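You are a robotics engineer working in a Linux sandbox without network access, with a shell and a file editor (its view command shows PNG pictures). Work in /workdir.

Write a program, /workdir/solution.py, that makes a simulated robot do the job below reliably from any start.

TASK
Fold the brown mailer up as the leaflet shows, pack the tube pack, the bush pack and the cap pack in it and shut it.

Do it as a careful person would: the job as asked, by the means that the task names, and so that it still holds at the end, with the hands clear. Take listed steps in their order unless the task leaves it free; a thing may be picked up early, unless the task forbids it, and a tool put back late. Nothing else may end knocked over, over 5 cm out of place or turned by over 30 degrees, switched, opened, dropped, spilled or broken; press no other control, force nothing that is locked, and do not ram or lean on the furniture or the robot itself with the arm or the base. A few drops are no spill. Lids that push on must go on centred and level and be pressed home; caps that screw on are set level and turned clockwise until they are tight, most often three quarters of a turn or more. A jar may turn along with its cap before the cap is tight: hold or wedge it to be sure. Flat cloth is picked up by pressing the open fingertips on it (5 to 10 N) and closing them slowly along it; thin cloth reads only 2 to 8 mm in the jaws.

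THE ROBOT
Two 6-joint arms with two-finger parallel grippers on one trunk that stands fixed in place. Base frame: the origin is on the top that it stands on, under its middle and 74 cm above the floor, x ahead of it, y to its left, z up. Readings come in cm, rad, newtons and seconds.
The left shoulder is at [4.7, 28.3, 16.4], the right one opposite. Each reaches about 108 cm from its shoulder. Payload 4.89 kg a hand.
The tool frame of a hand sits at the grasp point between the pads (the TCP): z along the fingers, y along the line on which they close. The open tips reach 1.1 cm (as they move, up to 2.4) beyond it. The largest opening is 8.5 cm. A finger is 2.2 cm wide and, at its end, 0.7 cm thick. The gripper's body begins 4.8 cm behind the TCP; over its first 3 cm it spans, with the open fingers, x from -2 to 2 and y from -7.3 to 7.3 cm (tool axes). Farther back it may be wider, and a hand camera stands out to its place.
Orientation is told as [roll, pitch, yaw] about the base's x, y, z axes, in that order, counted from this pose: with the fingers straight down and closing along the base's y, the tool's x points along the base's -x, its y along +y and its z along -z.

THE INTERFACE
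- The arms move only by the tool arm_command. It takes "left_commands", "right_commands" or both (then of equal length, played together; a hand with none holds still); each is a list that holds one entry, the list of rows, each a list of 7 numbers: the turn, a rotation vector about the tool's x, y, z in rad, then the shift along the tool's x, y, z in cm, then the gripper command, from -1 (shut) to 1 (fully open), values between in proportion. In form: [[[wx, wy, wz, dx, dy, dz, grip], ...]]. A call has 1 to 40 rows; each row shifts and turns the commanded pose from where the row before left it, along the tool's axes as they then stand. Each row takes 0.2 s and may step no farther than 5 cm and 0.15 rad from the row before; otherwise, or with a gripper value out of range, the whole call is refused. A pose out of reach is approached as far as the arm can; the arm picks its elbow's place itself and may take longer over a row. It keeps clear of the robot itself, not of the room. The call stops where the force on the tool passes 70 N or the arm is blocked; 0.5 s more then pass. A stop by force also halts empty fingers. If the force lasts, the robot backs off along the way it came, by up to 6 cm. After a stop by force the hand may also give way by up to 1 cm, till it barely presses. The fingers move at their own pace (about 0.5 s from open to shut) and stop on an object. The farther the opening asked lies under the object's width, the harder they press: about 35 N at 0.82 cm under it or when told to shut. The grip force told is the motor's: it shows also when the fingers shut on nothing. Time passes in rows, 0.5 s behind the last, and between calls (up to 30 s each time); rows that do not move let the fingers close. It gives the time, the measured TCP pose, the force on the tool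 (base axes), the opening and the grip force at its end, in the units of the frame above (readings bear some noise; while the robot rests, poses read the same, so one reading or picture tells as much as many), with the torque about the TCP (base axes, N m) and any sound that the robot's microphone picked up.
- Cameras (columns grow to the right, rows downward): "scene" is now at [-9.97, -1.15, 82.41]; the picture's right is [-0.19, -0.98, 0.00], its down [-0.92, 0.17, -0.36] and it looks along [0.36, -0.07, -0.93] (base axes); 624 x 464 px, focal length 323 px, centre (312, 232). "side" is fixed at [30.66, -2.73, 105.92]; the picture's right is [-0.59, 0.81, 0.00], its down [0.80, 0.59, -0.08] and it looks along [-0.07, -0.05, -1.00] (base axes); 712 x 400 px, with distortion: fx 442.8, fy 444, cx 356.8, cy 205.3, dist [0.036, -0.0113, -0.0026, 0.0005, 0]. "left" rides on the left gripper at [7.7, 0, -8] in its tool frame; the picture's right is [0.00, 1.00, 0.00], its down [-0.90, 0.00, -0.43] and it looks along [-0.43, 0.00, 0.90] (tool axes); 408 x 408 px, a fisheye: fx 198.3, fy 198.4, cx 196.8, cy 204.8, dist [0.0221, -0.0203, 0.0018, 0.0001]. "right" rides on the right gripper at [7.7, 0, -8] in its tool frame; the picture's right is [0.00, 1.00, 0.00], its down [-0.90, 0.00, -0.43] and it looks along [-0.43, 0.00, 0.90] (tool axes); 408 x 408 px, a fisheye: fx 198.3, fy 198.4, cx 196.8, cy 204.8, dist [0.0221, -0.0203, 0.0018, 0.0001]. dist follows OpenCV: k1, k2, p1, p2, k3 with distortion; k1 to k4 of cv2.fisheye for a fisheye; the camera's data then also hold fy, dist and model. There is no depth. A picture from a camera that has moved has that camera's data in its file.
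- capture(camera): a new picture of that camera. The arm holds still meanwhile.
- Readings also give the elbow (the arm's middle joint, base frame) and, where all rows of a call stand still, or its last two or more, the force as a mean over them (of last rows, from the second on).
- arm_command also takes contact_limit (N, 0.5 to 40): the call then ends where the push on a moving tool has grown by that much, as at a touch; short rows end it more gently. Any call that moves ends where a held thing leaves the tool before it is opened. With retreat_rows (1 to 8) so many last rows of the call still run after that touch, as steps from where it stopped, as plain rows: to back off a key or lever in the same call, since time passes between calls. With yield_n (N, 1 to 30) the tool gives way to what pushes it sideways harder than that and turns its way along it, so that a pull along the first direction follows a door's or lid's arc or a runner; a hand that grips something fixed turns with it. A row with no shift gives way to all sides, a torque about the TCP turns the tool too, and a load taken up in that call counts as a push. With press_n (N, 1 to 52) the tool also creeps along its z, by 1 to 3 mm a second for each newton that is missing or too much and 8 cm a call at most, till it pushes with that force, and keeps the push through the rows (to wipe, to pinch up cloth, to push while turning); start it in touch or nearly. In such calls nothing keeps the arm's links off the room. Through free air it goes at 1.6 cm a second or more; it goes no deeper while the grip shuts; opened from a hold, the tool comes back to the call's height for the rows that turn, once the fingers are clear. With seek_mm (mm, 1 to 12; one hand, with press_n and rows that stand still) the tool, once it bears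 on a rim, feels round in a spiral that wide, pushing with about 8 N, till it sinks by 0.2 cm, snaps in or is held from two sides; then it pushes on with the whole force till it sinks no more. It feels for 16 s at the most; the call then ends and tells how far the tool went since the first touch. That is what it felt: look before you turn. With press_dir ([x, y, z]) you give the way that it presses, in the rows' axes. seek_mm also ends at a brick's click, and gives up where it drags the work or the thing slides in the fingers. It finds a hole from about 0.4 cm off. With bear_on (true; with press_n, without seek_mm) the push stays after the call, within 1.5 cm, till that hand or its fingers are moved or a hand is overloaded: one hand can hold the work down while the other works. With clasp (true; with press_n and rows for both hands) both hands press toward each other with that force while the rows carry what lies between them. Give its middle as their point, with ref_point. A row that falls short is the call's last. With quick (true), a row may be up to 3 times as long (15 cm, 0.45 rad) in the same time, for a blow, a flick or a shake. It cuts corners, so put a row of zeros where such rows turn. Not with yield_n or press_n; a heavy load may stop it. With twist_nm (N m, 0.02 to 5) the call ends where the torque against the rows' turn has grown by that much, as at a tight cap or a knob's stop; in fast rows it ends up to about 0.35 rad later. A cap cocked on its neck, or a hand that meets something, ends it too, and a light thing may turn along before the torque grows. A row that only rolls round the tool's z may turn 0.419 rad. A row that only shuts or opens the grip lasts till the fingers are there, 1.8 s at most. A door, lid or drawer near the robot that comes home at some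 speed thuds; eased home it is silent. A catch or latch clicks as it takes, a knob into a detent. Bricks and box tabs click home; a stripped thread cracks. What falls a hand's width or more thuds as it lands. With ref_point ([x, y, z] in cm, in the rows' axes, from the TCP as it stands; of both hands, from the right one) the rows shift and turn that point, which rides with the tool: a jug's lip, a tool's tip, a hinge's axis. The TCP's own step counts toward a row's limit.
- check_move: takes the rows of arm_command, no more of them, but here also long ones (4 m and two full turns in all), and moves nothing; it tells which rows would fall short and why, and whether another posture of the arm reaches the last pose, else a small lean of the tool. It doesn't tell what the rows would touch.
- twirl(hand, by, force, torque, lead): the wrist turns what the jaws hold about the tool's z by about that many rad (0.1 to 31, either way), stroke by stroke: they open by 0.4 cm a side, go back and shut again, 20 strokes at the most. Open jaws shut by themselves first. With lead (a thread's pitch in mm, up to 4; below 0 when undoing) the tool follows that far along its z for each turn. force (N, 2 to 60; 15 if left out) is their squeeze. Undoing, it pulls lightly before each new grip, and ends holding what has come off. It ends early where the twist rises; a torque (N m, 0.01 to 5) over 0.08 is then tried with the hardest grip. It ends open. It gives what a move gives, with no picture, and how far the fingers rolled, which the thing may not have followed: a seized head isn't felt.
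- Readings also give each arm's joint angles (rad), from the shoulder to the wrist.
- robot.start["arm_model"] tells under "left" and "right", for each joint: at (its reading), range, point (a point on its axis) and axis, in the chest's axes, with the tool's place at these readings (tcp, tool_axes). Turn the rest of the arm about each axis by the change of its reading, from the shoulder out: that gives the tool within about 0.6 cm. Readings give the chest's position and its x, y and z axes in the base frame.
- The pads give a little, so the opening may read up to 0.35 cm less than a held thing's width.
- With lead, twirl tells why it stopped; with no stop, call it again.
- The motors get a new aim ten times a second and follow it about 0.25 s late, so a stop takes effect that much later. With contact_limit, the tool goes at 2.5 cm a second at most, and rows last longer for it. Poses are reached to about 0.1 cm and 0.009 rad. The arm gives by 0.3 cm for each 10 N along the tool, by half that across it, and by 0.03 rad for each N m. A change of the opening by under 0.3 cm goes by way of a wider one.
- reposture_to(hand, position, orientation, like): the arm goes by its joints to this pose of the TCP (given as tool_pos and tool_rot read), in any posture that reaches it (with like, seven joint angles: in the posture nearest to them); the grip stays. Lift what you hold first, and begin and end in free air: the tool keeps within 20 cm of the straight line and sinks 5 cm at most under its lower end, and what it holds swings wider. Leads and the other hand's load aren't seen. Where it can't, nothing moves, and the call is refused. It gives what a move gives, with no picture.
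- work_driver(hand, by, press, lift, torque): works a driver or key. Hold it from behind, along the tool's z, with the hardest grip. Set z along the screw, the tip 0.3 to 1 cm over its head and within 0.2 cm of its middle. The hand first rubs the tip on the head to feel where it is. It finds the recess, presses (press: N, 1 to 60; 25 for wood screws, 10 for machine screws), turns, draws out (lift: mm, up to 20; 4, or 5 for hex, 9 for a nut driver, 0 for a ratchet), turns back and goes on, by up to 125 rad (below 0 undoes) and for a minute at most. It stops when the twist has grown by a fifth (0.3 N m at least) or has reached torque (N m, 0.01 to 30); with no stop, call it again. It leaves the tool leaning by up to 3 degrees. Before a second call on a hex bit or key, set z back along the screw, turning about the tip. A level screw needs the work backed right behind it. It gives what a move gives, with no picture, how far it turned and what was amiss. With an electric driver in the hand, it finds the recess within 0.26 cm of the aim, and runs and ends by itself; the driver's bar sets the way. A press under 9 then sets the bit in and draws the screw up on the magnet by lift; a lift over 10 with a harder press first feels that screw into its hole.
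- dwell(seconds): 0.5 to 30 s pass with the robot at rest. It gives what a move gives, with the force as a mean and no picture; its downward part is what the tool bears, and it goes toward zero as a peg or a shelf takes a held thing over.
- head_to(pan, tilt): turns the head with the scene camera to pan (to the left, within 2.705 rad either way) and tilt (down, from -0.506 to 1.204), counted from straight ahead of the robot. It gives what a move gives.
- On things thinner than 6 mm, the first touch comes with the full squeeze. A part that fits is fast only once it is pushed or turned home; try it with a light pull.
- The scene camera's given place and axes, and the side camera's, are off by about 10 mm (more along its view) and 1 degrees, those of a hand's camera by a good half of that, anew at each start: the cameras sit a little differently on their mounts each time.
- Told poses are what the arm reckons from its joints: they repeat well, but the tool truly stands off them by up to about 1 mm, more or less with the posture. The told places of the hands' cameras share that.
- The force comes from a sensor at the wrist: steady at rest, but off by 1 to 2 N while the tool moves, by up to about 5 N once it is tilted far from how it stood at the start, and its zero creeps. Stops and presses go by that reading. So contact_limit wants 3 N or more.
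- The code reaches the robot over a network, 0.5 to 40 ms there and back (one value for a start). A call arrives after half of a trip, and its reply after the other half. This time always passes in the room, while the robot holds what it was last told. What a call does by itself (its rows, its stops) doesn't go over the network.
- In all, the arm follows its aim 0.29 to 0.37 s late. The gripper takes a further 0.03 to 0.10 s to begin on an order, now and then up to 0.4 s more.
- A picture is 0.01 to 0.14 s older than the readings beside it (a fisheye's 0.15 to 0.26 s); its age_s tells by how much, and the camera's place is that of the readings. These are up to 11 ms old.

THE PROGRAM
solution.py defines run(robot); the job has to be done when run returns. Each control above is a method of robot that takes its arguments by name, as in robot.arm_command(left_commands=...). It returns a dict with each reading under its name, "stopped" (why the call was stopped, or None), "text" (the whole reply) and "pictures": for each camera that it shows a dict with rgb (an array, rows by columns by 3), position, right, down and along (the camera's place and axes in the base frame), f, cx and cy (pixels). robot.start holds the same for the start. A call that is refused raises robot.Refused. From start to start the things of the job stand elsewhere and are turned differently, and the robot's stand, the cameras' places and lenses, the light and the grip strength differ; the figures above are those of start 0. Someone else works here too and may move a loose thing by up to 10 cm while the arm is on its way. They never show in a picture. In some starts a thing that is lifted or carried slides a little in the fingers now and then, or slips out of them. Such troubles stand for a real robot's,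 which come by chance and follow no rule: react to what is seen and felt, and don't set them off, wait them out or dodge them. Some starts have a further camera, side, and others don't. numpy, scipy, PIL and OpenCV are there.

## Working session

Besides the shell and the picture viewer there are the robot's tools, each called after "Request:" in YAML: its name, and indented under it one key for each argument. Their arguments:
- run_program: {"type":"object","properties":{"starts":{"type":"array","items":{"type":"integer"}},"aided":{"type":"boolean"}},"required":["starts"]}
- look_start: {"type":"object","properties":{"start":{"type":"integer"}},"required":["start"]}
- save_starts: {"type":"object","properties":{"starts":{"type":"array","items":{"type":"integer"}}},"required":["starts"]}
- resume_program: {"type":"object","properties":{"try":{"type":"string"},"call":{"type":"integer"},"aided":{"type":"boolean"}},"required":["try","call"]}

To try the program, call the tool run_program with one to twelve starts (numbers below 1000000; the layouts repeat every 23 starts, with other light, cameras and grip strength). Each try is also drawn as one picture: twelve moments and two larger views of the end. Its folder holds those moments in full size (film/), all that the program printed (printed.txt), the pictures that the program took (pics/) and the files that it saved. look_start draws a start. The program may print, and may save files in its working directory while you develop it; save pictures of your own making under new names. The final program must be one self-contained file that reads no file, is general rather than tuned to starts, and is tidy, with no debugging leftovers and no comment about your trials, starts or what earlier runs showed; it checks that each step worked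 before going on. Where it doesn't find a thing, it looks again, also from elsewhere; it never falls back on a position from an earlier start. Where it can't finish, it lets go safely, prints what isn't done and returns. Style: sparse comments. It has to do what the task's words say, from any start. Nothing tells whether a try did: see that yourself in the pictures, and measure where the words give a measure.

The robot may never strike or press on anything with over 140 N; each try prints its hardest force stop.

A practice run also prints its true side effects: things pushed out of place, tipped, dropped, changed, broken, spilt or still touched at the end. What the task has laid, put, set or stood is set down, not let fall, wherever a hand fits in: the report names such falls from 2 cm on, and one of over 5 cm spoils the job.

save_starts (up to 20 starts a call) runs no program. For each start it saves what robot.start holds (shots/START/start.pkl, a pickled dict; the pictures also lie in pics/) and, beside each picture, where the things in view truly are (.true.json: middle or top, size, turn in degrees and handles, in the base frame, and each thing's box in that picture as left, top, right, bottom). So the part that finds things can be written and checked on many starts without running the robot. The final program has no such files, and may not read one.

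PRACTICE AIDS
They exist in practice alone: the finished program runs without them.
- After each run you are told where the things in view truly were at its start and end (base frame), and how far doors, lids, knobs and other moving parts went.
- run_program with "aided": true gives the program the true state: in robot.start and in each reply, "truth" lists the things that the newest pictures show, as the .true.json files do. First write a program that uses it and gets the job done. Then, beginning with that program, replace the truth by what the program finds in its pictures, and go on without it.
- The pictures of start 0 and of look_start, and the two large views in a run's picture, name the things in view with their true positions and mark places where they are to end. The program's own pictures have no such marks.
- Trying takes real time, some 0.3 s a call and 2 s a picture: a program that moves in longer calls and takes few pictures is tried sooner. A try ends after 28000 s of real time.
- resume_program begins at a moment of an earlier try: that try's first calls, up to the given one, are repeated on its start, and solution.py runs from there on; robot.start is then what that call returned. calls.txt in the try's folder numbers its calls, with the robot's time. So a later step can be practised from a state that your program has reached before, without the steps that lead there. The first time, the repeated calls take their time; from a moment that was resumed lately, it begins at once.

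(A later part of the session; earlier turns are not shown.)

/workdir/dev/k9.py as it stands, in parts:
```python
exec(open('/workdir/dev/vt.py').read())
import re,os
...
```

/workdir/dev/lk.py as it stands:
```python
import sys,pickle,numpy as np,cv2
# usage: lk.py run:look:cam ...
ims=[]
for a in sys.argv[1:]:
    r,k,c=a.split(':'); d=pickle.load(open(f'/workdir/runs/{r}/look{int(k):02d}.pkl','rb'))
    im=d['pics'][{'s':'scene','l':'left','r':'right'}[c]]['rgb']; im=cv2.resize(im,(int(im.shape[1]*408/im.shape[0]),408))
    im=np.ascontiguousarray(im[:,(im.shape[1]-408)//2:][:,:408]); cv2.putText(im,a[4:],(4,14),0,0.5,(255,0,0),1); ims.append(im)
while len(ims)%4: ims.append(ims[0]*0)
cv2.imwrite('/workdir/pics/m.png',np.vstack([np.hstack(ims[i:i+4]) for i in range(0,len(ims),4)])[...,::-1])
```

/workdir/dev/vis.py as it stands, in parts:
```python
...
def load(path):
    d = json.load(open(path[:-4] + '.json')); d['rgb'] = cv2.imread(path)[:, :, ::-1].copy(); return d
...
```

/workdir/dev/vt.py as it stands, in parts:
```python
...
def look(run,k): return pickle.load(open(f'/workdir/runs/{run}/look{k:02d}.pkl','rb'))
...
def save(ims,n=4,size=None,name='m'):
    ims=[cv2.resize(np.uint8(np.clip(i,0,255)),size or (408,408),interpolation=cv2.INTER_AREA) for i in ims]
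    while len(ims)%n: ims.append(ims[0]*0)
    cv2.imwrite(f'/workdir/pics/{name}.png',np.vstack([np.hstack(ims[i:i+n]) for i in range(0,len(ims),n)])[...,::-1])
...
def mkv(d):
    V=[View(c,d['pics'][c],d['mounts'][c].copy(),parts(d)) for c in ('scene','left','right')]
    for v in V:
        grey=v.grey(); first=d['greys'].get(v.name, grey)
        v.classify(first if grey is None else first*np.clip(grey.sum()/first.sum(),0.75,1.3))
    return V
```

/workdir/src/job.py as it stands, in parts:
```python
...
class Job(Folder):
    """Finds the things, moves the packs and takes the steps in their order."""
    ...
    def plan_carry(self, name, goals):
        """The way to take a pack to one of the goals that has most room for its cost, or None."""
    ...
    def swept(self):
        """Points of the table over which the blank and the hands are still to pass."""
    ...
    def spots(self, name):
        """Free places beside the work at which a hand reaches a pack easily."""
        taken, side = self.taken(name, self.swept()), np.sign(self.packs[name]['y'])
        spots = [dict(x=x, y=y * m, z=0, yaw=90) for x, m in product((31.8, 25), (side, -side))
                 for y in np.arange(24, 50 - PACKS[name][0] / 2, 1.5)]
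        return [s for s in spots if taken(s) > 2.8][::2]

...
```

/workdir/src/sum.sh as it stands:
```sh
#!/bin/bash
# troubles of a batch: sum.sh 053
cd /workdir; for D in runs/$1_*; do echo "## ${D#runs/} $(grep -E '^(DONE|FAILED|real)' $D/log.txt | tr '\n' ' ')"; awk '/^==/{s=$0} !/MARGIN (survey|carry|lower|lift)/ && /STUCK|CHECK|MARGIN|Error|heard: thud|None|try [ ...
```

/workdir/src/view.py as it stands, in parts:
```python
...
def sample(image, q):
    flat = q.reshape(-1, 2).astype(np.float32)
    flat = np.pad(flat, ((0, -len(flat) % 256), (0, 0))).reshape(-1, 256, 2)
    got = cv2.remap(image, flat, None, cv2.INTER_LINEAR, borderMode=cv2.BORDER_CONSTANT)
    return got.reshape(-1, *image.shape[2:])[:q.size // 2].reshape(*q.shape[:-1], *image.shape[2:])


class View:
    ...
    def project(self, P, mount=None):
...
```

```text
truly, at the end (base frame, cm): brown mailer middle [17.7, -0.2, 0.2], turned 90.0 degrees; tube pack middle [13.7, -0.1, 1.2], turned 90.0 degrees; brown mailer inside top [17.3, -0.2, 0.3], turned 90.0 degrees; bush pack middle [18.9, 4.5, 1.2], turned -88.0 degrees; cap pack middle [18.9, -4.5, 1.2], turned -91.0 degrees; brown mailer left wall top middle [17.7, -10.2, 6.7], turned to 88.4 degrees (shut 90.0, open 0.0); brown mailer right wall top middle [17.8, 9.8, 6.7], turned to 83.5 degrees (shut 90.0, open 0.0); brown mailer left front ear middle [21.3, -10.2, 3.5], turned to 89.5 degrees (shut 90.0, open 0.0); brown mailer right front ear middle [21.4, 9.8, 3.5], turned to 89.5 degrees (shut 90.0, open 0.0); brown mailer left outer wall middle [17.7, -10.6, 3.4], turned to 89.6 degrees (shut 90.0, open 0.0); brown mailer left lid wing middle [17.7, -9.4, 4.2], turned to 89.0 degrees (shut 90.0, open 0.0); brown mailer right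 outer wall middle [17.8, 10.1, 3.4], turned to 89.6 degrees (shut 90.0, open 0.0); brown mailer right lid wing middle [17.8, 9.0, 4.2], turned to 89.0 degrees (shut 90.0, open 0.0); brown mailer left inner wall middle [17.7, -9.8, 3.5], turned to 91.0 degrees (shut 90.0, open 0.0); brown mailer right inner wall middle [17.8, 9.4, 3.5], turned to 95.9 degrees (shut 90.0, open 0.0); brown mailer left back ear middle [14.5, -10.2, 3.2], turned to 89.5 degrees (shut 90.0, open 0.0)
truly, parts that move: brown mailer left front ear turns from 90 (shut) to 0 (open) degrees: -0 at the start, -25 to 150.2 on the way, 89.5 at the end; brown mailer left inner wall turns from 90 (shut) to 0 (open) degrees: 0 at the start, 0 to 143.6 on the way, 91 at the end; brown mailer left wall top turns from 90 (shut) to 0 (open) degrees: 0 at the start, -0.3 to 90.3 on the way, 88.4 at the end; brown mailer left outer wall turns from 90 (shut) to 0 (open) degrees: -0 at the start, -0 to 90.4 on the way, 89.6 at the end; brown mailer right front ear turns from 90 (shut) to 0 (open) degrees: -0 at the start, -25 to 148.2 on the way, 89.5 at the end; brown mailer front wall turns from 90 (shut) to 0 (open) degrees: 0 at the start, -17.8 to 147.2 on the way, 84.1 at the end; brown mailer left back ear turns from 90 (shut) to 0 (open) degrees: 0 at the start, 0 to 131.9 on the way, 89.5 at the end; brown mailer right outer wall turns from 90 (shut) to 0 (open) degrees: -0 at the start, -2 to 90.4 on the way, 89.6 at the end

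start 708: the program ran to its end; ended at 766 s after 444 calls; force stops 0; side effects: none; picture: runs/064_start708/film.png
truly, at the start (base frame, cm): brown mailer middle [15.3, 12.6, 0.2], turned -89.0 degrees; tube pack middle [24.0, 43.8, 0.9], turned 179.0 degrees; brown mailer inside top [15.7, 12.6, 0.3], turned -89.0 degrees; bush pack middle [19.2, -30.7, 0.9], turned 74.0 degrees; cap pack middle [31.7, -16.2, 0.9], turned 1.0 degrees; leaflet middle [59.3, 13.3, 13.3], turned -90.0 degrees; brown mailer right lid wing middle [33.8, 1.4, 0.2], turned to 0.0 degrees (shut 90.0, open 0.0); brown mailer tuck flap middle [42.1, 13.2, 0.2], turned to -0.0 degrees (shut 90.0, open 0.0); bench bin middle [63.5, 61.0, 3.0], turned -87.0 degrees; brown mailer lid middle [33.5, 13.0, 0.2], turned to -0.0 degrees (shut 90.0, open 0.0); supply carton middle [63.5, -41.0, 5.0], turned -94.0 degrees; brown mailer right back ear middle [24.6, 0.2, 0.2], turned to 0.0 degrees (shut 90.0, open 0.0); brown mailer back wall middle [24.5, 12.8, 0.2], turned to -0.0 degrees (shut 90.0, open 0.0)
truly, at the end (base frame, cm): brown mailer middle [17.6, -0.3, 0.2], turned 90.0 degrees; tube pack middle [13.6, 0.2, 1.2], turned -90.0 degrees; brown mailer inside top [17.2, -0.3, 0.3], turned 90.0 degrees; bush pack middle [18.8, -4.5, 1.2], turned -92.0 degrees; cap pack middle [18.6, 4.7, 1.2], turned 91.0 degrees; leaflet middle [59.3, 13.3, 13.3], turned -90.0 degrees; brown mailer left wall top middle [17.6, -10.4, 6.7], turned to 88.0 degrees (shut 90.0, open 0.0); brown mailer right wall top middle [17.6, 9.7, 6.7], turned to 84.3 degrees (shut 90.0, open 0.0); brown mailer left front ear middle [21.2, -10.3, 3.5], turned to 89.5 degrees (shut 90.0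, open 0.0); brown mailer right front ear middle [21.2, 9.7, 3.5], turned to 89.5 degrees (shut 90.0, open 0.0); supply carton middle [63.5, -41.0, 5.0], turned -94.0 degrees; brown mailer left outer wall middle [17.6, -10.7, 3.4], turned to 89.6 degrees (shut 90.0, open 0.0); brown mailer left lid wing middle [17.4, -9.6, 4.2], turned to 89.0 degrees (shut 90.0, open 0.0); brown mailer right outer wall middle [17.6, 10.0, 3.4], turned to 89.6 degrees (shut 90.0, open 0.0); brown mailer left inner wall middle [17.6, -10.0, 3.5], turned to 91.4 degrees (shut 90.0, open 0.0); brown mailer right lid wing middle [17.4, 8.9, 4.2], turned to 89.0 degrees (shut 90.0, open 0.0)
truly, parts that move: brown mailer right lid wing turns from 90 (shut) to 0 (open) degrees: 0 at the start, -0.3 to 97.2 on the way, 89 at the end; brown mailer tuck flap turns from 90 (shut) to 0 (open) degrees: -0 at the start, -0 to 109.3 on the way, 87.5 at the end; brown mailer lid turns from 90 (shut) to 0 (open) degrees: -0 at the start, -0.1 to 91.5 on the way, 91.5 at the end; brown mailer right back ear turns from 90 (shut) to 0 (open) degrees: 0 at the start, -0.3 to 123.2 on the way, 89.5 at the end; brown mailer back wall turns from 90 (shut) to 0 (open) degrees: -0 at the start, -0.1 to 137.2 on the way, 88.9 at the end; brown mailer left lid wing turns from 90 (shut) to 0 (open) degrees: 0 at the start, 0 to 98.3 on the way, 89 at the end; brown mailer left back ear turns from 90 (shut) to 0 (open) degrees: 0 at the start, 0 to 129.9 on the way, 89.5 at the end; brown mailer right inner wall turns from 90 (shut) to 0 (open) degrees: 0 at the start, 0 to 142.4 on the way, 95 at the end

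start 710: the program ran to its end; ended at 774 s after 448 calls; force stops 0; side effects: none; picture: runs/064_start710/film.png
truly, at the start (base frame, cm): brown mailer middle [14.5, 8.3, 0.2], turned -81.0 degrees; tube pack middle [27.1, 36.3, 0.9], turned 84.0 degrees; brown mailer inside top [14.9, 8.4, 0.3], turned -81.0 degrees; bush pack middle [29.8, -13.9, 0.9], turned 74.0 degrees; cap pack middle [14.6, -28.3, 0.9], turned 18.0 degrees; bench bin middle [63.5, 61.0, 3.0], turned -87.0 degrees; leaflet middle [57.0, 14.0, 13.3], turned -94.0 degrees; brown mailer right lid wing middle [34.4, -0.1, 0.2], turned to 0.0 degrees (shut 90.0, open 0.0); brown mailer tuck flap middle [41.0, 12.7, 0.2], turned to -0.0 degrees (shut 90.0, open 0.0); supply carton middle [63.5, -41.0, 5.0], turned -94.0 degrees; brown mailer lid middle [32.4, 11.3, 0.2], turned to -0.0 degrees (shut 90.0, open 0.0); brown mailer right back ear middle [25.5, -2.6, 0.2], turned to 0.0 degrees (shut 90.0, open 0.0)
truly, at the end (base frame, cm): brown mailer middle [17.7, -0.2, 0.2], turned 91.0 degrees; tube pack middle [13.7, -0.2, 1.2], turned -89.0 degrees; brown mailer inside top [17.3, -0.2, 0.3], turned 91.0 degrees; bush pack middle [18.5, 4.6, 1.2], turned 93.0 degrees; cap pack middle [19.1, -4.2, 1.2], turned 88.0 degrees; leaflet middle [57.0, 14.0, 13.3], turned -94.0 degrees; brown mailer left wall top middle [17.9, -10.2, 6.7], turned to 86.2 degrees (shut 90.0, open 0.0); brown mailer left front ear middle [21.5, -10.1, 3.5], turned to 89.6 degrees (shut 90.0, open 0.0); supply carton middle [63.5, -41.0, 5.0], turned -94.0 degrees; brown mailer right wall top middle [17.6, 9.8, 6.7], turned to 83.7 degrees (shut 90.0, open 0.0); brown mailer right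 front ear middle [21.2, 9.9, 3.5], turned to 89.5 degrees (shut 90.0, open 0.0); brown mailer left outer wall middle [17.9, -10.5, 3.4], turned to 89.6 degrees (shut 90.0, open 0.0); brown mailer left lid wing middle [17.8, -9.4, 4.1], turned to 89.0 degrees (shut 90.0, open 0.0); brown mailer left inner wall middle [17.8, -9.8, 3.5], turned to 93.2 degrees (shut 90.0, open 0.0); brown mailer right outer wall middle [17.6, 10.2, 3.4], turned to 89.6 degrees (shut 90.0, open 0.0); brown mailer right lid wing middle [17.5, 9.1, 4.0], turned to 89.0 degrees (shut 90.0, open 0.0)
truly, parts that move: brown mailer right lid wing turns from 90 (shut) to 0 (open) degrees: 0 at the start, 0 to 97 on the way, 89 at the end; brown mailer tuck flap turns from 90 (shut) to 0 (open) degrees: -0 at the start, -0 to 107.6 on the way, 88.3 at the end; brown mailer lid turns from 90 (shut) to 0 (open) degrees: -0 at the start, -0.1 to 91.1 on the way, 91.1 at the end; brown mailer right back ear turns from 90 (shut) to 0 (open) degrees: 0 at the start, 0 to 126 on the way, 89.5 at the end; brown mailer left lid wing turns from 90 (shut) to 0 (open) degrees: 0 at the start, 0 to 97.8 on the way, 89 at the end; brown mailer back wall turns from 90 (shut) to 0 (open) degrees: -0 at the start, -0.1 to 137.2 on the way, 90.8 at the end; brown mailer left back ear turns from 90 (shut) to 0 (open) degrees: 0 at the start, -0.3 to 130.6 on the way, 89.5 at the end; brown mailer right inner wall turns from 90 (shut) to 0 (open) degrees: 0 at the start, 0 to 142.3 on the way, 95.6 at the end
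```

```bash
cd /workdir; src/sum.sh 064 9; F='^#[0-9]+ [a-z_]+\+[0-9]+( [lr]( op[0-9.]+)?)+ *$'; echo; echo "#### 707"; awk '/== pack the tube/,0' runs/064_start707/log.txt | grep -v -E "$F" | cut -c1-170 | head -60
```

```text
## 064_start690 DONE t=635 real 1564 
## 064_start691 DONE t=628 real 1479 
  == pack the cap pack try 1 #278 t=490
## 064_start692 DONE t=667 real 1559 
  == pack the cap pack try 1 #303 t=528
  == fold the tuck flap try 0 #325 t=559
      MARGIN fold_tuck+11 right 18 19 0.3 [20.  -4.3 16.8]
      MARGIN fold_tuck+12 right 0 4 0.3 [20.  -4.3 16.8]
## 064_start693 DONE t=684 real 1611 
  == crease an inner wall try 1 #146 t=250
  == pack the cap pack try 0 #288 t=505
      STUCK the cap pack is not in the jaws
  == pack the cap pack try 1 #305 t=533
      find cap 35 None None
## 064_start695 FAILED move the cap pack aside real 228 
  == move the bush pack aside try 0 #37 t=46
      plan bush 25,41,153 None 1.3s
  == move the cap pack aside try 0 #56 t=68
      plan cap 34,32,22 None 2.2s
      STUCK the cap pack is out of reach
  == move the cap pack aside try 1 #61 t=73
      plan cap 34,32,22 None 1.8s
      STUCK the cap pack is out of reach
  == move the cap pack aside try 2 #66 t=78
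## 064_start698 DONE t=690 real 1651 
  == pack the tube pack try 1 #251 t=432
  == pack the cap pack try 1 #330 t=559
## 064_start699 FAILED move the bush pack aside real 380 
  == move the bush pack aside try 0 #36 t=49
      find bush 5 None None
      STUCK something has moved
  == move the bush pack aside try 1 #49 t=64
      find bush 8 None None
      STUCK something has moved
  == move the bush pack aside try 2 #69 t=85
      find bush 11 None None
      STUCK something has moved
## 064_start700 DONE t=760 real 1741 
  == pack the bush pack try 1 #259 t=470
  == pack the cap pack try 0 #281 t=510
      CHECK right hand would fall short: row 20 (row 20: the arm would meet the robot's body; short by 0.3 cm and
  == pack the cap pack try 1 #310 t=578
  == fold the wings in and shut the lid try 0 #353 t=639
      STUCK the lid is jammed
  == fold the wings in and shut the lid try 1 #385 t=694
## 064_start704 DONE t=611 real 1444 
  == pack the tube pack try 0 #197 t=348
      plan tube 20,-38,112 None 0.6s
  == pack the tube pack try 1 #217 t=375
## 064_start707 FAILED pack the tube pack real 1334 
  == pack the tube pack try 0 #197 t=360
      STUCK the tube pack is not in the jaws
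  == pack the tube pack try 1 #215 t=383
      find tube 26 None None
      find tube 28 None None
      STUCK something has moved
  == pack the tube pack try 2 #241 t=417
      find tube 30 None None
      find tube 32 None None
## 064_start708 DONE t=766 real 1767 
  == move the bush pack aside try 0 #11 t=10
      STUCK a finger has landed on the bush pack
  == move the bush pack aside try 1 #26 t=37
  == turn the blank round try 0 #100 t=131
      MARGIN grab+4 right 5 8 0.2 [15.7 -4.4  3.5]
      MARGIN drag+1 right 0 77 0.3 [15.7 -4.4  3.6]
  == fold the tuck flap try 0 #389 t=659
      MARGIN fold_tuck+11 right 18 19 0.2 [19.9 -4.1 16.8]
      MARGIN fold_tuck+12 right 0 4 0.2 [19.9 -4.1 16.8]
## 064_start710 DONE t=774 real 1732 
  == move the bush pack aside try 0 #11 t=11
      STUCK the bush pack is not in the jaws
  == move the bush pack aside try 1 #30 t=44

#### 707
== pack the tube pack try 0 #197 t=360
   plan tube 30,-36,142 right c0 t15 a-4 goal[29.6, -0.3, 90.4] r0 [0, 0] gate[35.0, -40.0] 1.4s
#205 look 24 q0.89 err 0.08,-0.06,0.1   
   find tube 24 29.8,-36.6,142 err -0.00,-0.20,-0.5 z0.9
   STUCK the tube pack is not in the jaws
#215 look 25 q0.91 err 0.06,-0.07,0.1   
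== pack the tube pack try 1 #215 t=383
#221 look 26 q0.93 err 0.02,-0.13,0.2   
   find tube 26 None None
   find tube 27 30.2,-29.8,136 err 0.20,-0.10,-0.5 z0.9
   plan tube 30,-30,136 right c180 t-15 a-4 goal[29.6, -0.1, 90.2] r0 [0, 0] gate[35.0, -34.0] 2.4s
#235 look 28 q0.88 err 0.14,-0.06,0.0   
   find tube 28 None None
   find tube 28 None None
   STUCK something has moved
#241 look 29 q0.91 err 0.09,-0.06,-0.1   
== pack the tube pack try 2 #241 t=417
#247 look 30 q0.93 err 0.03,-0.12,0.2   
   find tube 30 None None
   find tube 31 30.2,-29.8,136 err 0.20,-0.10,-0.5 z0.9
   plan tube 30,-30,136 right c180 t-15 a-4 goal[29.6, -0.1, 90.2] r0 [0, 0] gate[35.0, -34.0] 2.2s
#261 look 32 q0.88 err 0.10,-0.07,0.1   
   find tube 32 None None
   find tube 32 None None
   STUCK something has moved
#267 look 33 q0.91 err 0.07,-0.07,0.2   
== pack the tube pack try 3 #267 t=452
#273 look 34 q0.93 err 0.03,-0.12,0.2   
   find tube 34 None None
   find tube 35 30.2,-29.8,136 err 0.20,-0.10,-0.5 z0.9
   plan tube 30,-30,136 right c180 t-15 a-4 goal[29.6, -0.1, 90.2] r0 [0, 0] gate[35.0, -34.0] 1.7s
#287 look 36 q0.88 err 0.12,-0.06,0.0   
   find tube 36 None None
   find tube 36 None None
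   STUCK something has moved
#293 look 37 q0.90 err 0.08,-0.07,0.1   
== pack the tube pack try 4 #293 t=486
#299 look 38 q0.93 err 0.02,-0.12,0.2   
   find tube 38 None None
   find tube 39 30.2,-29.8,136 err 0.20,-0.10,-0.5 z0.9
   plan tube 30,-30,136 right c180 t-15 a-4 goal[29.6, -0.1, 90.2] r0 [0, 0] gate[35.0, -34.0] 1.7s
#313 look 40 q0.88 err 0.13,-0.08,0.1   
   find tube 40 None None
   find tube 40 None None
   STUCK something has moved
#319 look 41 q0.91 err 0.07,-0.08,0.0   
== pack the tube pack try 5 #319 t=520
#325 look 42 q0.93 err 0.02,-0.12,0.2   
   find tube 42 None None
   find tube 43 30.2,-29.8,136 err 0.20,-0.10,-0.5 z0.9
   plan tube 30,-30,136 right c180 t-15 a-4 goal[29.6, -0.1, 90.2] r0 [0, 0] gate[35.0, -34.0] 2.3s
#339 look 44 q0.88 err 0.14,-0.07,0.1   
   find tube 44 None None
   find tube 44 None None
   STUCK something has moved
   STUCK something has moved
FAILED pack the tube pack
real 1334
```

```bash
cd /workdir; F='^#[0-9]+ [a-z_]+\+[0-9]+( [lr]( op[0-9.]+)?)+ *$'; for r in 695 699; do echo "#### $r"; grep -v -E "$F" runs/064_start$r/log.txt | cut -c1-170 | head -48; done
```

```text
#### 695
#2 survey+5 l r @20.0,15.0,97   
#11 look 1 q0.91 err -0.09,0.06,-0.6   
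   find tube 1 21.7,-27.4,18 err -0.25,-0.10,-2.0 z0.9
   find bush 1 24.8,40.5,153 err -0.05,0.00,2.0 z0.9
   find cap 1 33.9,32.3,22 err 0.05,0.05,-0.5 z0.9
== move the tube pack aside try 0 #11 t=10
   plan tube 22,-27,18 right c180 t15 a0 goal[31.8, -37.5, 90.0] r0 [0, 0] gate[24.0, -27.0] 0.2s
#18 look 2 q0.90 err -0.10,0.14,-0.5   
   find tube 2 21.8,-27.0,20 err -0.20,0.25,-0.5 z0.9
   STOP stopped in row 6 (right hand): the force on the tool changed by as much as was asked; the 
#32 look 3 q0.91 err -0.10,0.14,-0.5   
   find tube 3 31.6,-37.4,88 err -0.35,0.05,-1.5 z0.9
#37 look 4 q0.90 err -0.11,0.15,-0.5   
== move the bush pack aside try 0 #37 t=46
   plan bush 25,41,153 None 1.3s
#39 slide+22 l F-3,0,-1   
#43 look 5 q0.88 err -0.19,0.09,-0.4   
   find bush 5 24.6,40.4,150 err -0.25,-0.10,-1.0 z0.9
   STOP stopped in row 4 (left hand): the force on the tool changed by as much as was asked; the c
#46 slide+29 l e-0.1,-0.1,0.2 F-6,-3,7   
#47 slide+30 l F-2,-0,-2   
#51 look 6 q0.88 err -0.19,0.12,-0.4   
   find bush 6 30.8,45.6,152 err -0.07,-0.01,0.5 z0.9
#56 look 7 q0.90 err -0.11,0.15,-0.5   
== move the cap pack aside try 0 #56 t=68
   plan cap 34,32,22 None 2.2s
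   STUCK the cap pack is out of reach
#61 look 8 q0.90 err -0.12,0.15,-0.5   
== move the cap pack aside try 1 #61 t=73
   plan cap 34,32,22 None 1.8s
   STUCK the cap pack is out of reach
#66 look 9 q0.90 err -0.12,0.14,-0.5   
== move the cap pack aside try 2 #66 t=78
   plan cap 34,32,22 None 2.0s
   STUCK the cap pack is out of reach
#71 look 10 q0.90 err -0.11,0.15,-0.5   
== move the cap pack aside try 3 #71 t=82
   plan cap 34,32,22 None 2.1s
   STUCK the cap pack is out of reach
#76 look 11 q0.90 err -0.12,0.15,-0.5   
== move the cap pack aside try 4 #76 t=87
   plan cap 34,32,22 None 2.3s
   STUCK the cap pack is out of reach
#81 look 12 q0.90 err -0.12,0.15,-0.5   
== move the cap pack aside try 5 #81 t=92
   plan cap 34,32,22 None 2.3s
   STUCK the cap pack is out of reach
   STUCK the cap pack is out of reach
#### 699
   MARGIN survey+5 right 0 14 -0.5 [ 60.3 -29.4  24.2]
#2 survey+5 l r @20.9,6.8,-125   
#11 look 1 q0.90 err 0.09,-0.08,-0.5   
   find tube 1 26.0,37.3,87 err 0.20,-0.20,-1.0 z0.9
   find bush 1 10.0,-20.8,147 err 0.10,0.00,0.0 z0.9
   find cap 1 17.3,-33.4,122 err 0.10,0.00,0.5 z0.9
== move the tube pack aside try 0 #11 t=10
   plan tube 26,37,87 right c0 t15 a0 goal[31.8, 39.0, 90.0] r0 [0, 1] gate[26.0, 35.0] 0.2s
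#18 look 2 q0.89 err 0.17,0.04,-0.3   
   find tube 2 25.8,37.5,87 err -0.00,0.00,-1.0 z0.9
   STOP stopped in row 6 (right hand): the force on the tool changed by as much as was asked; the 
#31 look 3 q0.82 err 0.19,0.02,-0.4   
   find tube 3 31.8,39.2,92 err -0.05,0.10,1.5 z0.9
#32 park+6 l r e-0.1,0.1,0.3   
#36 look 4 q0.90 err 0.12,-0.05,-0.4   
== move the bush pack aside try 0 #36 t=49
   plan bush 10,-21,147 right c0 t-30 a0 goal[31.8, -34.5, 90.0] r0 [0, 0] gate[6.0, -18.0] 0.9s
#43 look 5 q0.91 err 0.13,-0.03,-0.4   
   find bush 5 None None
   find bush 5 None None
   STUCK something has moved
#49 look 6 q0.90 err 0.14,-0.04,-0.4   
== move the bush pack aside try 1 #49 t=64
   find bush 7 10.0,-20.8,146 err 0.10,0.00,-1.5 z0.9
   plan bush 10,-21,146 right c0 t-30 a0 goal[31.8, -34.5, 90.0] r0 [0, 0] gate[6.0, -18.0] 1.2s
#63 look 8 q0.91 err 0.13,-0.05,-0.4   
   find bush 8 None None
   find bush 8 None None
   STUCK something has moved
#69 look 9 q0.90 err 0.13,-0.04,-0.5   
== move the bush pack aside try 2 #69 t=85
   find bush 10 10.0,-20.8,147 err 0.10,0.00,0.0 z0.9
   plan bush 10,-21,147 right c0 t-30 a0 goal[31.8, -34.5, 90.0] r0 [0, 0] gate[6.0, -18.0] 0.8s
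#83 look 11 q0.91 err 0.13,-0.07,-0.4   
   find bush 11 None None
   find bush 11 None None
   STUCK something has moved
#89 look 12 q0.91 err 0.14,-0.04,-0.4   
== move the bush pack aside try 3 #89 t=108
   find bush 13 10.1,-20.8,146 err 0.25,0.00,-1.5 z0.9
   plan bush 10,-21,146 right c0 t-30 a0 goal[31.8, -34.5, 90.0] r0 [0, 0] gate[6.0, -18.0] 1.0s
#103 look 14 q0.91 err 0.11,-0.06,-0.5   
   find bush 14 None None
   find bush 14 None None
   STUCK something has moved
#109 look 15 q0.90 err 0.14,-0.04,-0.4   
== move the bush pack aside try 4 #109 t=130
   find bush 16 10.0,-20.8,147 err 0.10,0.00,0.0 z0.9
```

```bash
cd /workdir; python3 dev/lk.py 064_start707:28:r 064_start699:5:r 064_start695:7:s 064_start695:7:l; F='^#[0-9]+ [a-z_]+\+[0-9]+( [lr]( op[0-9.]+)?)+ *$'; awk '/== fold the wings/,0' runs/064_start700/log.txt | cut -c1-150;  grep -A16 "== crease an inner wall try 0" runs/064_start693/log.txt | head -34 | grep -v -E "$F" | cut -c1-150
```

```text
== fold the wings in and shut the lid try 0 #353 t=639
#354 square_up+10 l op0.96 @29.6,0.2,91   
#358 look 40 q0.85 err -0.13,-0.24,-1.5   
#359 withdraw+5 l T+=88   
#360 fold_wings+20 l r   
#364 look 41 q0.79 err -0.19,-0.20,-0.0   
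#365 fold_wings+21 l op0.32 r op0.29 W+=99 W-=96   
#366 fold_wings+26 l F2,3,-0 op0.32 r op0.29 @17.9,0.3,91   
#367 fold_wings+27 l F3,2,-1 op0.35 r e0.1,0.1,0.3 F6,1,9 op0.32 @17.6,0.2,91 I+=92 W+=94 W-=91   
#368 leave+2 r @17.5,-0.1,90 LI=33 W+=90 W-=83   
#369 shut+21 r   
#373 look 42 q0.87 err 0.29,-0.08,0.2 LI 46/33  
#374 shut+22 r e-0.0,0.2,0.4 F-6,0,6 op7.30 @18.0,0.0,93 TU=68   
   STOP stopped in row 4 (right hand): the force on the tool changed by as much as was asked; the 
#375 shut+23 r op7.17 @18.3,0.1,95 TU=75 W+=94   
#376 leave+2 l W+=84   
#377 shut+27 l   
   STOP stopped in row 4 (right hand): the force on the tool changed by as much as was asked; the 
#378 gently+1 r @19.0,0.1,94 TU=94   
   STUCK the lid is jammed
#379 withdraw+5 r LI=23 TU=57 W+=78 W-=54   
#380 withdraw+5 l W+=68   
#381 park+6 l r   
#385 look 43 q0.76 err 0.03,-0.24,-0.1 W+ 87/68 W- 89/54 ?LI=24 ?W+=87 ?W-=89 
== fold the wings in and shut the lid try 1 #385 t=694
#386 fold_wings+20 l r   
#390 look 44 q0.88 err -0.06,-0.31,-0.3 W+ 86/68 W- 89/54  
#391 fold_wings+21 l F1,3,1 op0.29 r op0.32 @19.3,-0.1,93 LI=20 TU=54 W+=97 W-=97   
#392 fold_wings+26 l op0.29 r op0.32 @17.7,0.1,90   
#393 fold_wings+27 l F3,1,3 op0.29 r F3,1,5 op0.29 W+=92 W-=92   
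#394 leave+2 r LI=51 W-=88   
#395 shut+21 r   
#399 look 45 q0.92 err 0.28,-0.19,0.0   
#400 shut+22 r   
   STOP stopped in row 17 (right hand): the force on the tool changed by as much as was asked; the
#401 shut+23 r TU=60   
#402 leave+2 l @17.4,0.1,91 TU=64 W+=88   
#403 shut+27 l F-3,-1,1 TU=66   
#404 gently+1 r F-3,-0,3 @17.8,0.0,90 BA=91 LI=75 TU=98   
#405 gently+1 r F0,0,4 LI=90 TU=89 T-=90   
#407 shut+34 r   
#408 shut+35 r l   
#412 look 46 q0.89 err -0.00,-0.10,0.2  ?LI=98 ?W+=90 ?W-=90 
#413 park+6 l r   
DONE t=760
real 1741
== crease an inner wall try 0 #134 t=229
#137 lift+3 l F-1,1,4   
#139 lift+7 l e0.1,0.5,0.4 F-1,18,7   
#140 lift+14 l @29.9,-0.1,92 I+=21   
#146 look 18 q0.88 err -0.10,-0.14,-0.2  ?I+=20 
== crease an inner wall try 1 #146 t=250
#148 lift+2 l T+=-3 I+=11   
#149 lift+3 l F-1,1,6 I+=5   
#150 lift+6 l I+=15   
#151 lift+7 l e0.0,0.5,0.2 F-1,19,5   
#152 lift+14 l O+=10 T+=13 I+=79   
--
== crease an inner wall try 0 #193 t=334
#194 square_up+10 l op0.96 @29.4,-0.2,90   
#198 look 24 q0.94 err 0.00,0.03,0.1   
#201 lift+3 r e0.0,0.1,0.2 F-2,-1,6   
#203 lift+7 r F-1,-14,0 @29.5,0.3,91   
#204 lift+14 r e0.0,0.2,0.3 F1,-1,6 @29.5,0.0,91 T-=4 I-=96   
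#205 crease_inner+10 r T-=9 I-=144   
#206 crease_inner+11 r T-=1 I-=73   
#210 look 25 q0.94 err -0.05,0.18,-0.9  ?I-=73 
== raise a side wall try 0 #210 t=358
#211 crease_outer+4 r I-=87   
#212 crease_outer+5 r e-0.0,-0.3,0.1 F-1,-8,1 I-=93   
#213 crease_outer+6 r F-1,-7,1 FE-=91 BE-=91 O-=90 I-=74   
```

View /workdir/pics/m.png

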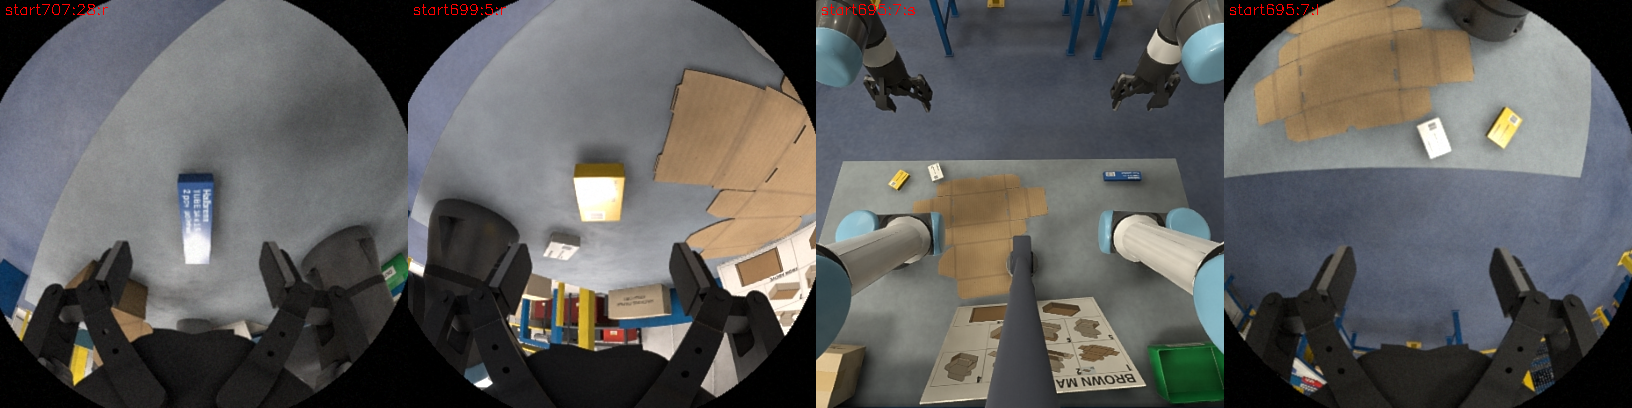

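```bash
cd /workdir; cat > dev/k10.py <<'EOF'
exec(open('/workdir/dev/vt.py').read())
ims=[]
for D in sorted(glob.glob('/workdir/runs/064_*')):
    run=D.split('/')[-1]; d=look(run,1); V=mkv(d); V0=mkv(look(run,0))
    y,x=np.meshgrid(np.arange(90,-90,-0.4),np.arange(70,-40,-0.4)); P=np.stack([x,y,x*0],-1)
    im=sample(V[0].rgb,V[0].project(P)).copy()
    for g in range(-80,81,20): im[:,int((90-g)/0.4)]=(255,0,0) if abs(g)==60 else (0,160,0)
    for g in range(-20,61,20): im[int((70-g)/0.4)]=(255,0,0) if g==40 else (0,160,0)
    cv2.putText(im,run[-3:],(4,14),0,0.5,(255,255,0),1); ims.append(im)
save(ims,n=4,size=(450,275))
EOF
python3 dev/k10.py
```

```text
(no output)
```

View /workdir/pics/m.png

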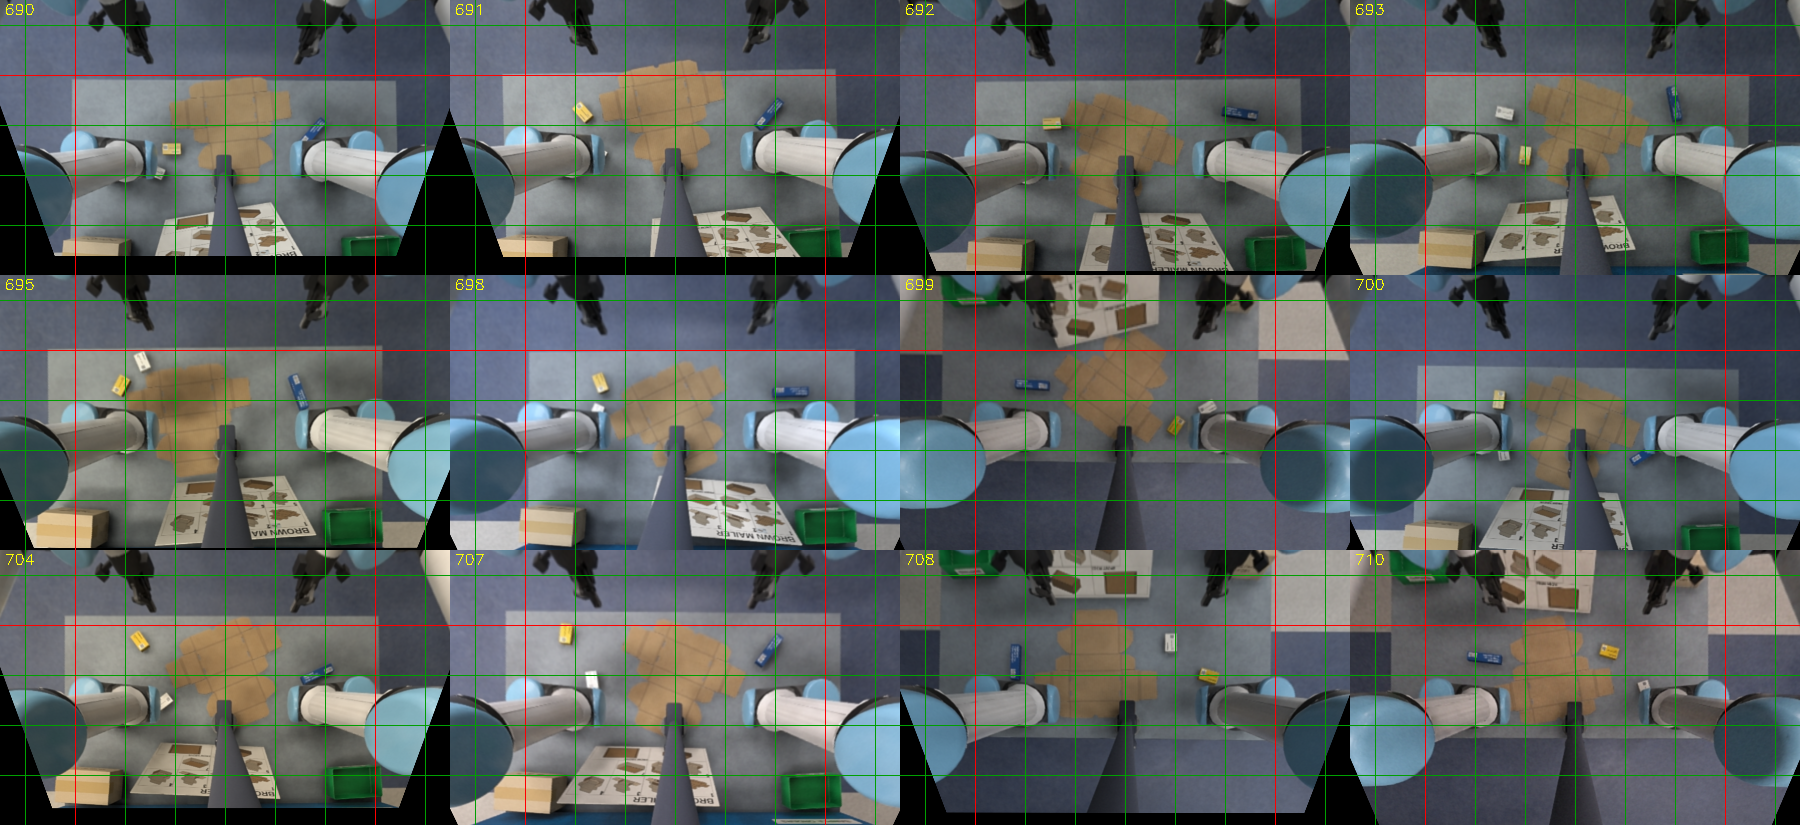

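```bash
cd /workdir; ls runs/064_start695/at*; cat src/fake.py | head -60; cat > dev/k11.py <<'EOF'
import sys,pickle,time
src='/workdir/src/'
exec(''.join(open(src+f).read() for f in ('core.py','see.py','view.py','job.py')))
def job(run,at):
    d=pickle.load(open(f'/workdir/runs/{run}/at{at}.pkl','rb')); j=Job.__new__(Job)
    j.state,j.packs,j.clicks,j.failed=d['state'],d['packs'],d['clicks'],[]
    return j
if __name__=='__main__':
  for at,name in (('037','bush'),('056','cap')):
    j=job('064_start695',at); print(name,[(s['x'],s['y']) for s in j.spots(name)])
    taken=j.taken(name,j.swept())
    for x in (31.8,25,18,12):
        row=''
        for y in list(range(56,16,-4))+list(range(-20,-57,-4)):
            s=dict(x=x,y=y,z=0,yaw=90)
            if taken(s)<2.8: row+=' %d:x'%y
            else:
                p=j.plan_carry(name,[s]); row+=' %d:%s'%(y,p[0][0].upper() if p else '-')
        print(x,row,flush=True)
EOF
timeout 500 python3 dev/k11.py
```

```text
runs/064_start695/at011.pkl
runs/064_start695/at037.pkl
runs/064_start695/at056.pkl
runs/064_start695/at061.pkl
runs/064_start695/at066.pkl
runs/064_start695/at071.pkl
runs/064_start695/at076.pkl
runs/064_start695/at081.pkl
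import sys,pickle,json,glob
FAKE=True
exec(open('/workdir/solution.py').read().replace("open('log.txt', 'w')","sys.stdout").replace('pickle.dump(','(lambda *a: 0)(').replace("open('at%03d.pkl' % s.robot.n, 'wb')",'0'))
QUIET=len(sys.argv)<3
class Fake:
    class Refused(Exception): pass
    def __init__(s,n):
        s.start=pickle.load(open(f'/workdir/shots/{n}/start.pkl','rb')); s.t=0
        T={}
        for k in (n+46,n+23,n):
            for f in glob.glob(f'/workdir/shots/{k}/pics/*.true.json'):
                for t in json.load(open(f))['things']: T[t['name']]=t
        s.start['truth']=list(T.values()); s.r=dict(s.start,text='')
        s.P={h:[A(*s.r[h+'_tool_pos']),Rot.from_euler('xyz',s.r[h+'_tool_rot']).as_matrix()@DOWN] for h in SIDE}
    def arm_command(s,**k):
        n=0
        for h in SIDE:
            for row in k.get(h+'_commands',[[]])[0]:
                p,R=s.P[h]; assert np.linalg.norm(row[3:6])<=5.001 and np.linalg.norm(row[:3])<=0.1501,row
                s.P[h]=[p+R@A(*row[3:6]),R@Rot.from_rotvec(row[:3]).as_matrix()]; s.r[h+'_opening']=(row[6]+1)*4.25
            n=max(n,len(k.get(h+'_commands',[[]])[0]))
            s.r[h+'_tool_pos']=list(s.P[h][0]); s.r[h+'_tool_rot']=list(Rot.from_matrix(s.P[h][1]@DOWN).as_euler('xyz'))
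        s.t+=n*0.2+0.5; s.r['text']='heard: click, click'; s.r['stopped']=None; s.r['clock']=s.t
        return dict(s.r)
    def dwell(s,seconds): s.t+=seconds; return dict(s.r)
    def check_move(s,**k):
        r=np.array(list(k.values())[0][0]); assert len(r)<=40 and np.linalg.norm(r[:,3:6],axis=1).sum()<390 and np.linalg.norm(r[:,:3],axis=1).sum()<12.3
        return dict(text='ok')
    def head_to(s,**k): return dict(s.r)
class FakeEyes:
    def __init__(s,*a): s.mounts={}; s.greys={}
    def views(s): return []
Eyes=FakeEyes
def look(s,*u): s.views=[]; return 0
Folder.look=look
Folder.check_pinch=lambda s,h: None
def survey(s):
    s.bot.move({h: [s.at(22, -33, 20, 0, 300, 15, m=m, where=(0, 0, 90))] for h, m in SIDE.items()})
    t=truth(s.robot.start); s.state={k:v for k,v in true_state(s.robot.start).items() if k in('x','y','yaw')}
    s.packs={n:dict(x=t[n+' pack']['centre'][0],y=t[n+' pack']['centre'][1],yaw=t[n+' pack']['yaw'],z=0) for n in PACKS}
Job.survey=survey
def find_pack(name,views,*a): return dict(JOB.packs[name])
_pb=Job.push_back
def pb(s,name):
    _pb(s,name); p=s.at(0,4,0,0)[0]; s.packs[name].update(x=p[0],y=p[1])
Job.push_back=pb
Bot.opening=lambda s,h: s.last[h+'_opening']+(1.2 if 'JOB' in globals() and getattr(JOB.holds.get(h),'__name__','')=='put_back' else 0.4*(abs(s.last[h+'_opening']-0.5)<0.01))
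Bot.force=lambda s,h: A(0,0,33*(h in JOB.holds))
Job.step=_step if QUIET else _devstep
for n in (range(23) if sys.argv[1]=='all' else sys.argv[1].split(',')):
    print('start',n); f=Fake(int(n)); run(f); print('time',round(f.t))
bush []
31.8  56:L 52:L 48:R 44:x 40:x 36:x 32:x 28:x 24:x 20:x -20:x -24:x -28:x -32:x -36:x -40:x -44:x -48:x -52:R -56:R
25  56:L 52:L 48:R 44:x 40:x 36:x 32:x 28:x 24:x 20:x -20:x -24:x -28:x -32:x -36:x -40:x -44:x -48:x -52:L -56:L
18  56:L 52:L 48:L 44:x 40:x 36:x 32:x 28:x 24:x 20:x -20:x -24:x -28:x -32:R -36:L -40:L -44:- -48:- -52:- -56:-
12  56:L 52:- 48:- 44:x 40:x 36:x 32:x 28:x 24:x 20:x -20:x -24:R -28:R -32:L -36:- -40:- -44:- -48:- -52:- -56:-
cap []
31.8  56:L 52:x 48:x 44:x 40:x 36:x 32:x 28:x 24:x 20:x -20:x -24:x -28:x -32:x -36:x -40:x -44:x -48:x -52:R -56:R
25  56:L 52:x 48:x 44:x 40:x 36:x 32:x 28:x 24:x 20:x -20:x -24:x -28:x -32:x -36:x -40:x -44:x -48:x -52:R -56:R
18  56:L 52:L 48:L 44:x 40:x 36:x 32:x 28:x 24:x 20:x -20:x -24:x -28:x -32:R -36:R -40:R -44:R -48:R -52:R -56:R
12  56:L 52:- 48:- 44:x 40:x 36:x 32:x 28:x 24:x 20:x -20:x -24:R -28:L -32:L -36:- -40:- -44:- -48:- -52:- -56:R
```

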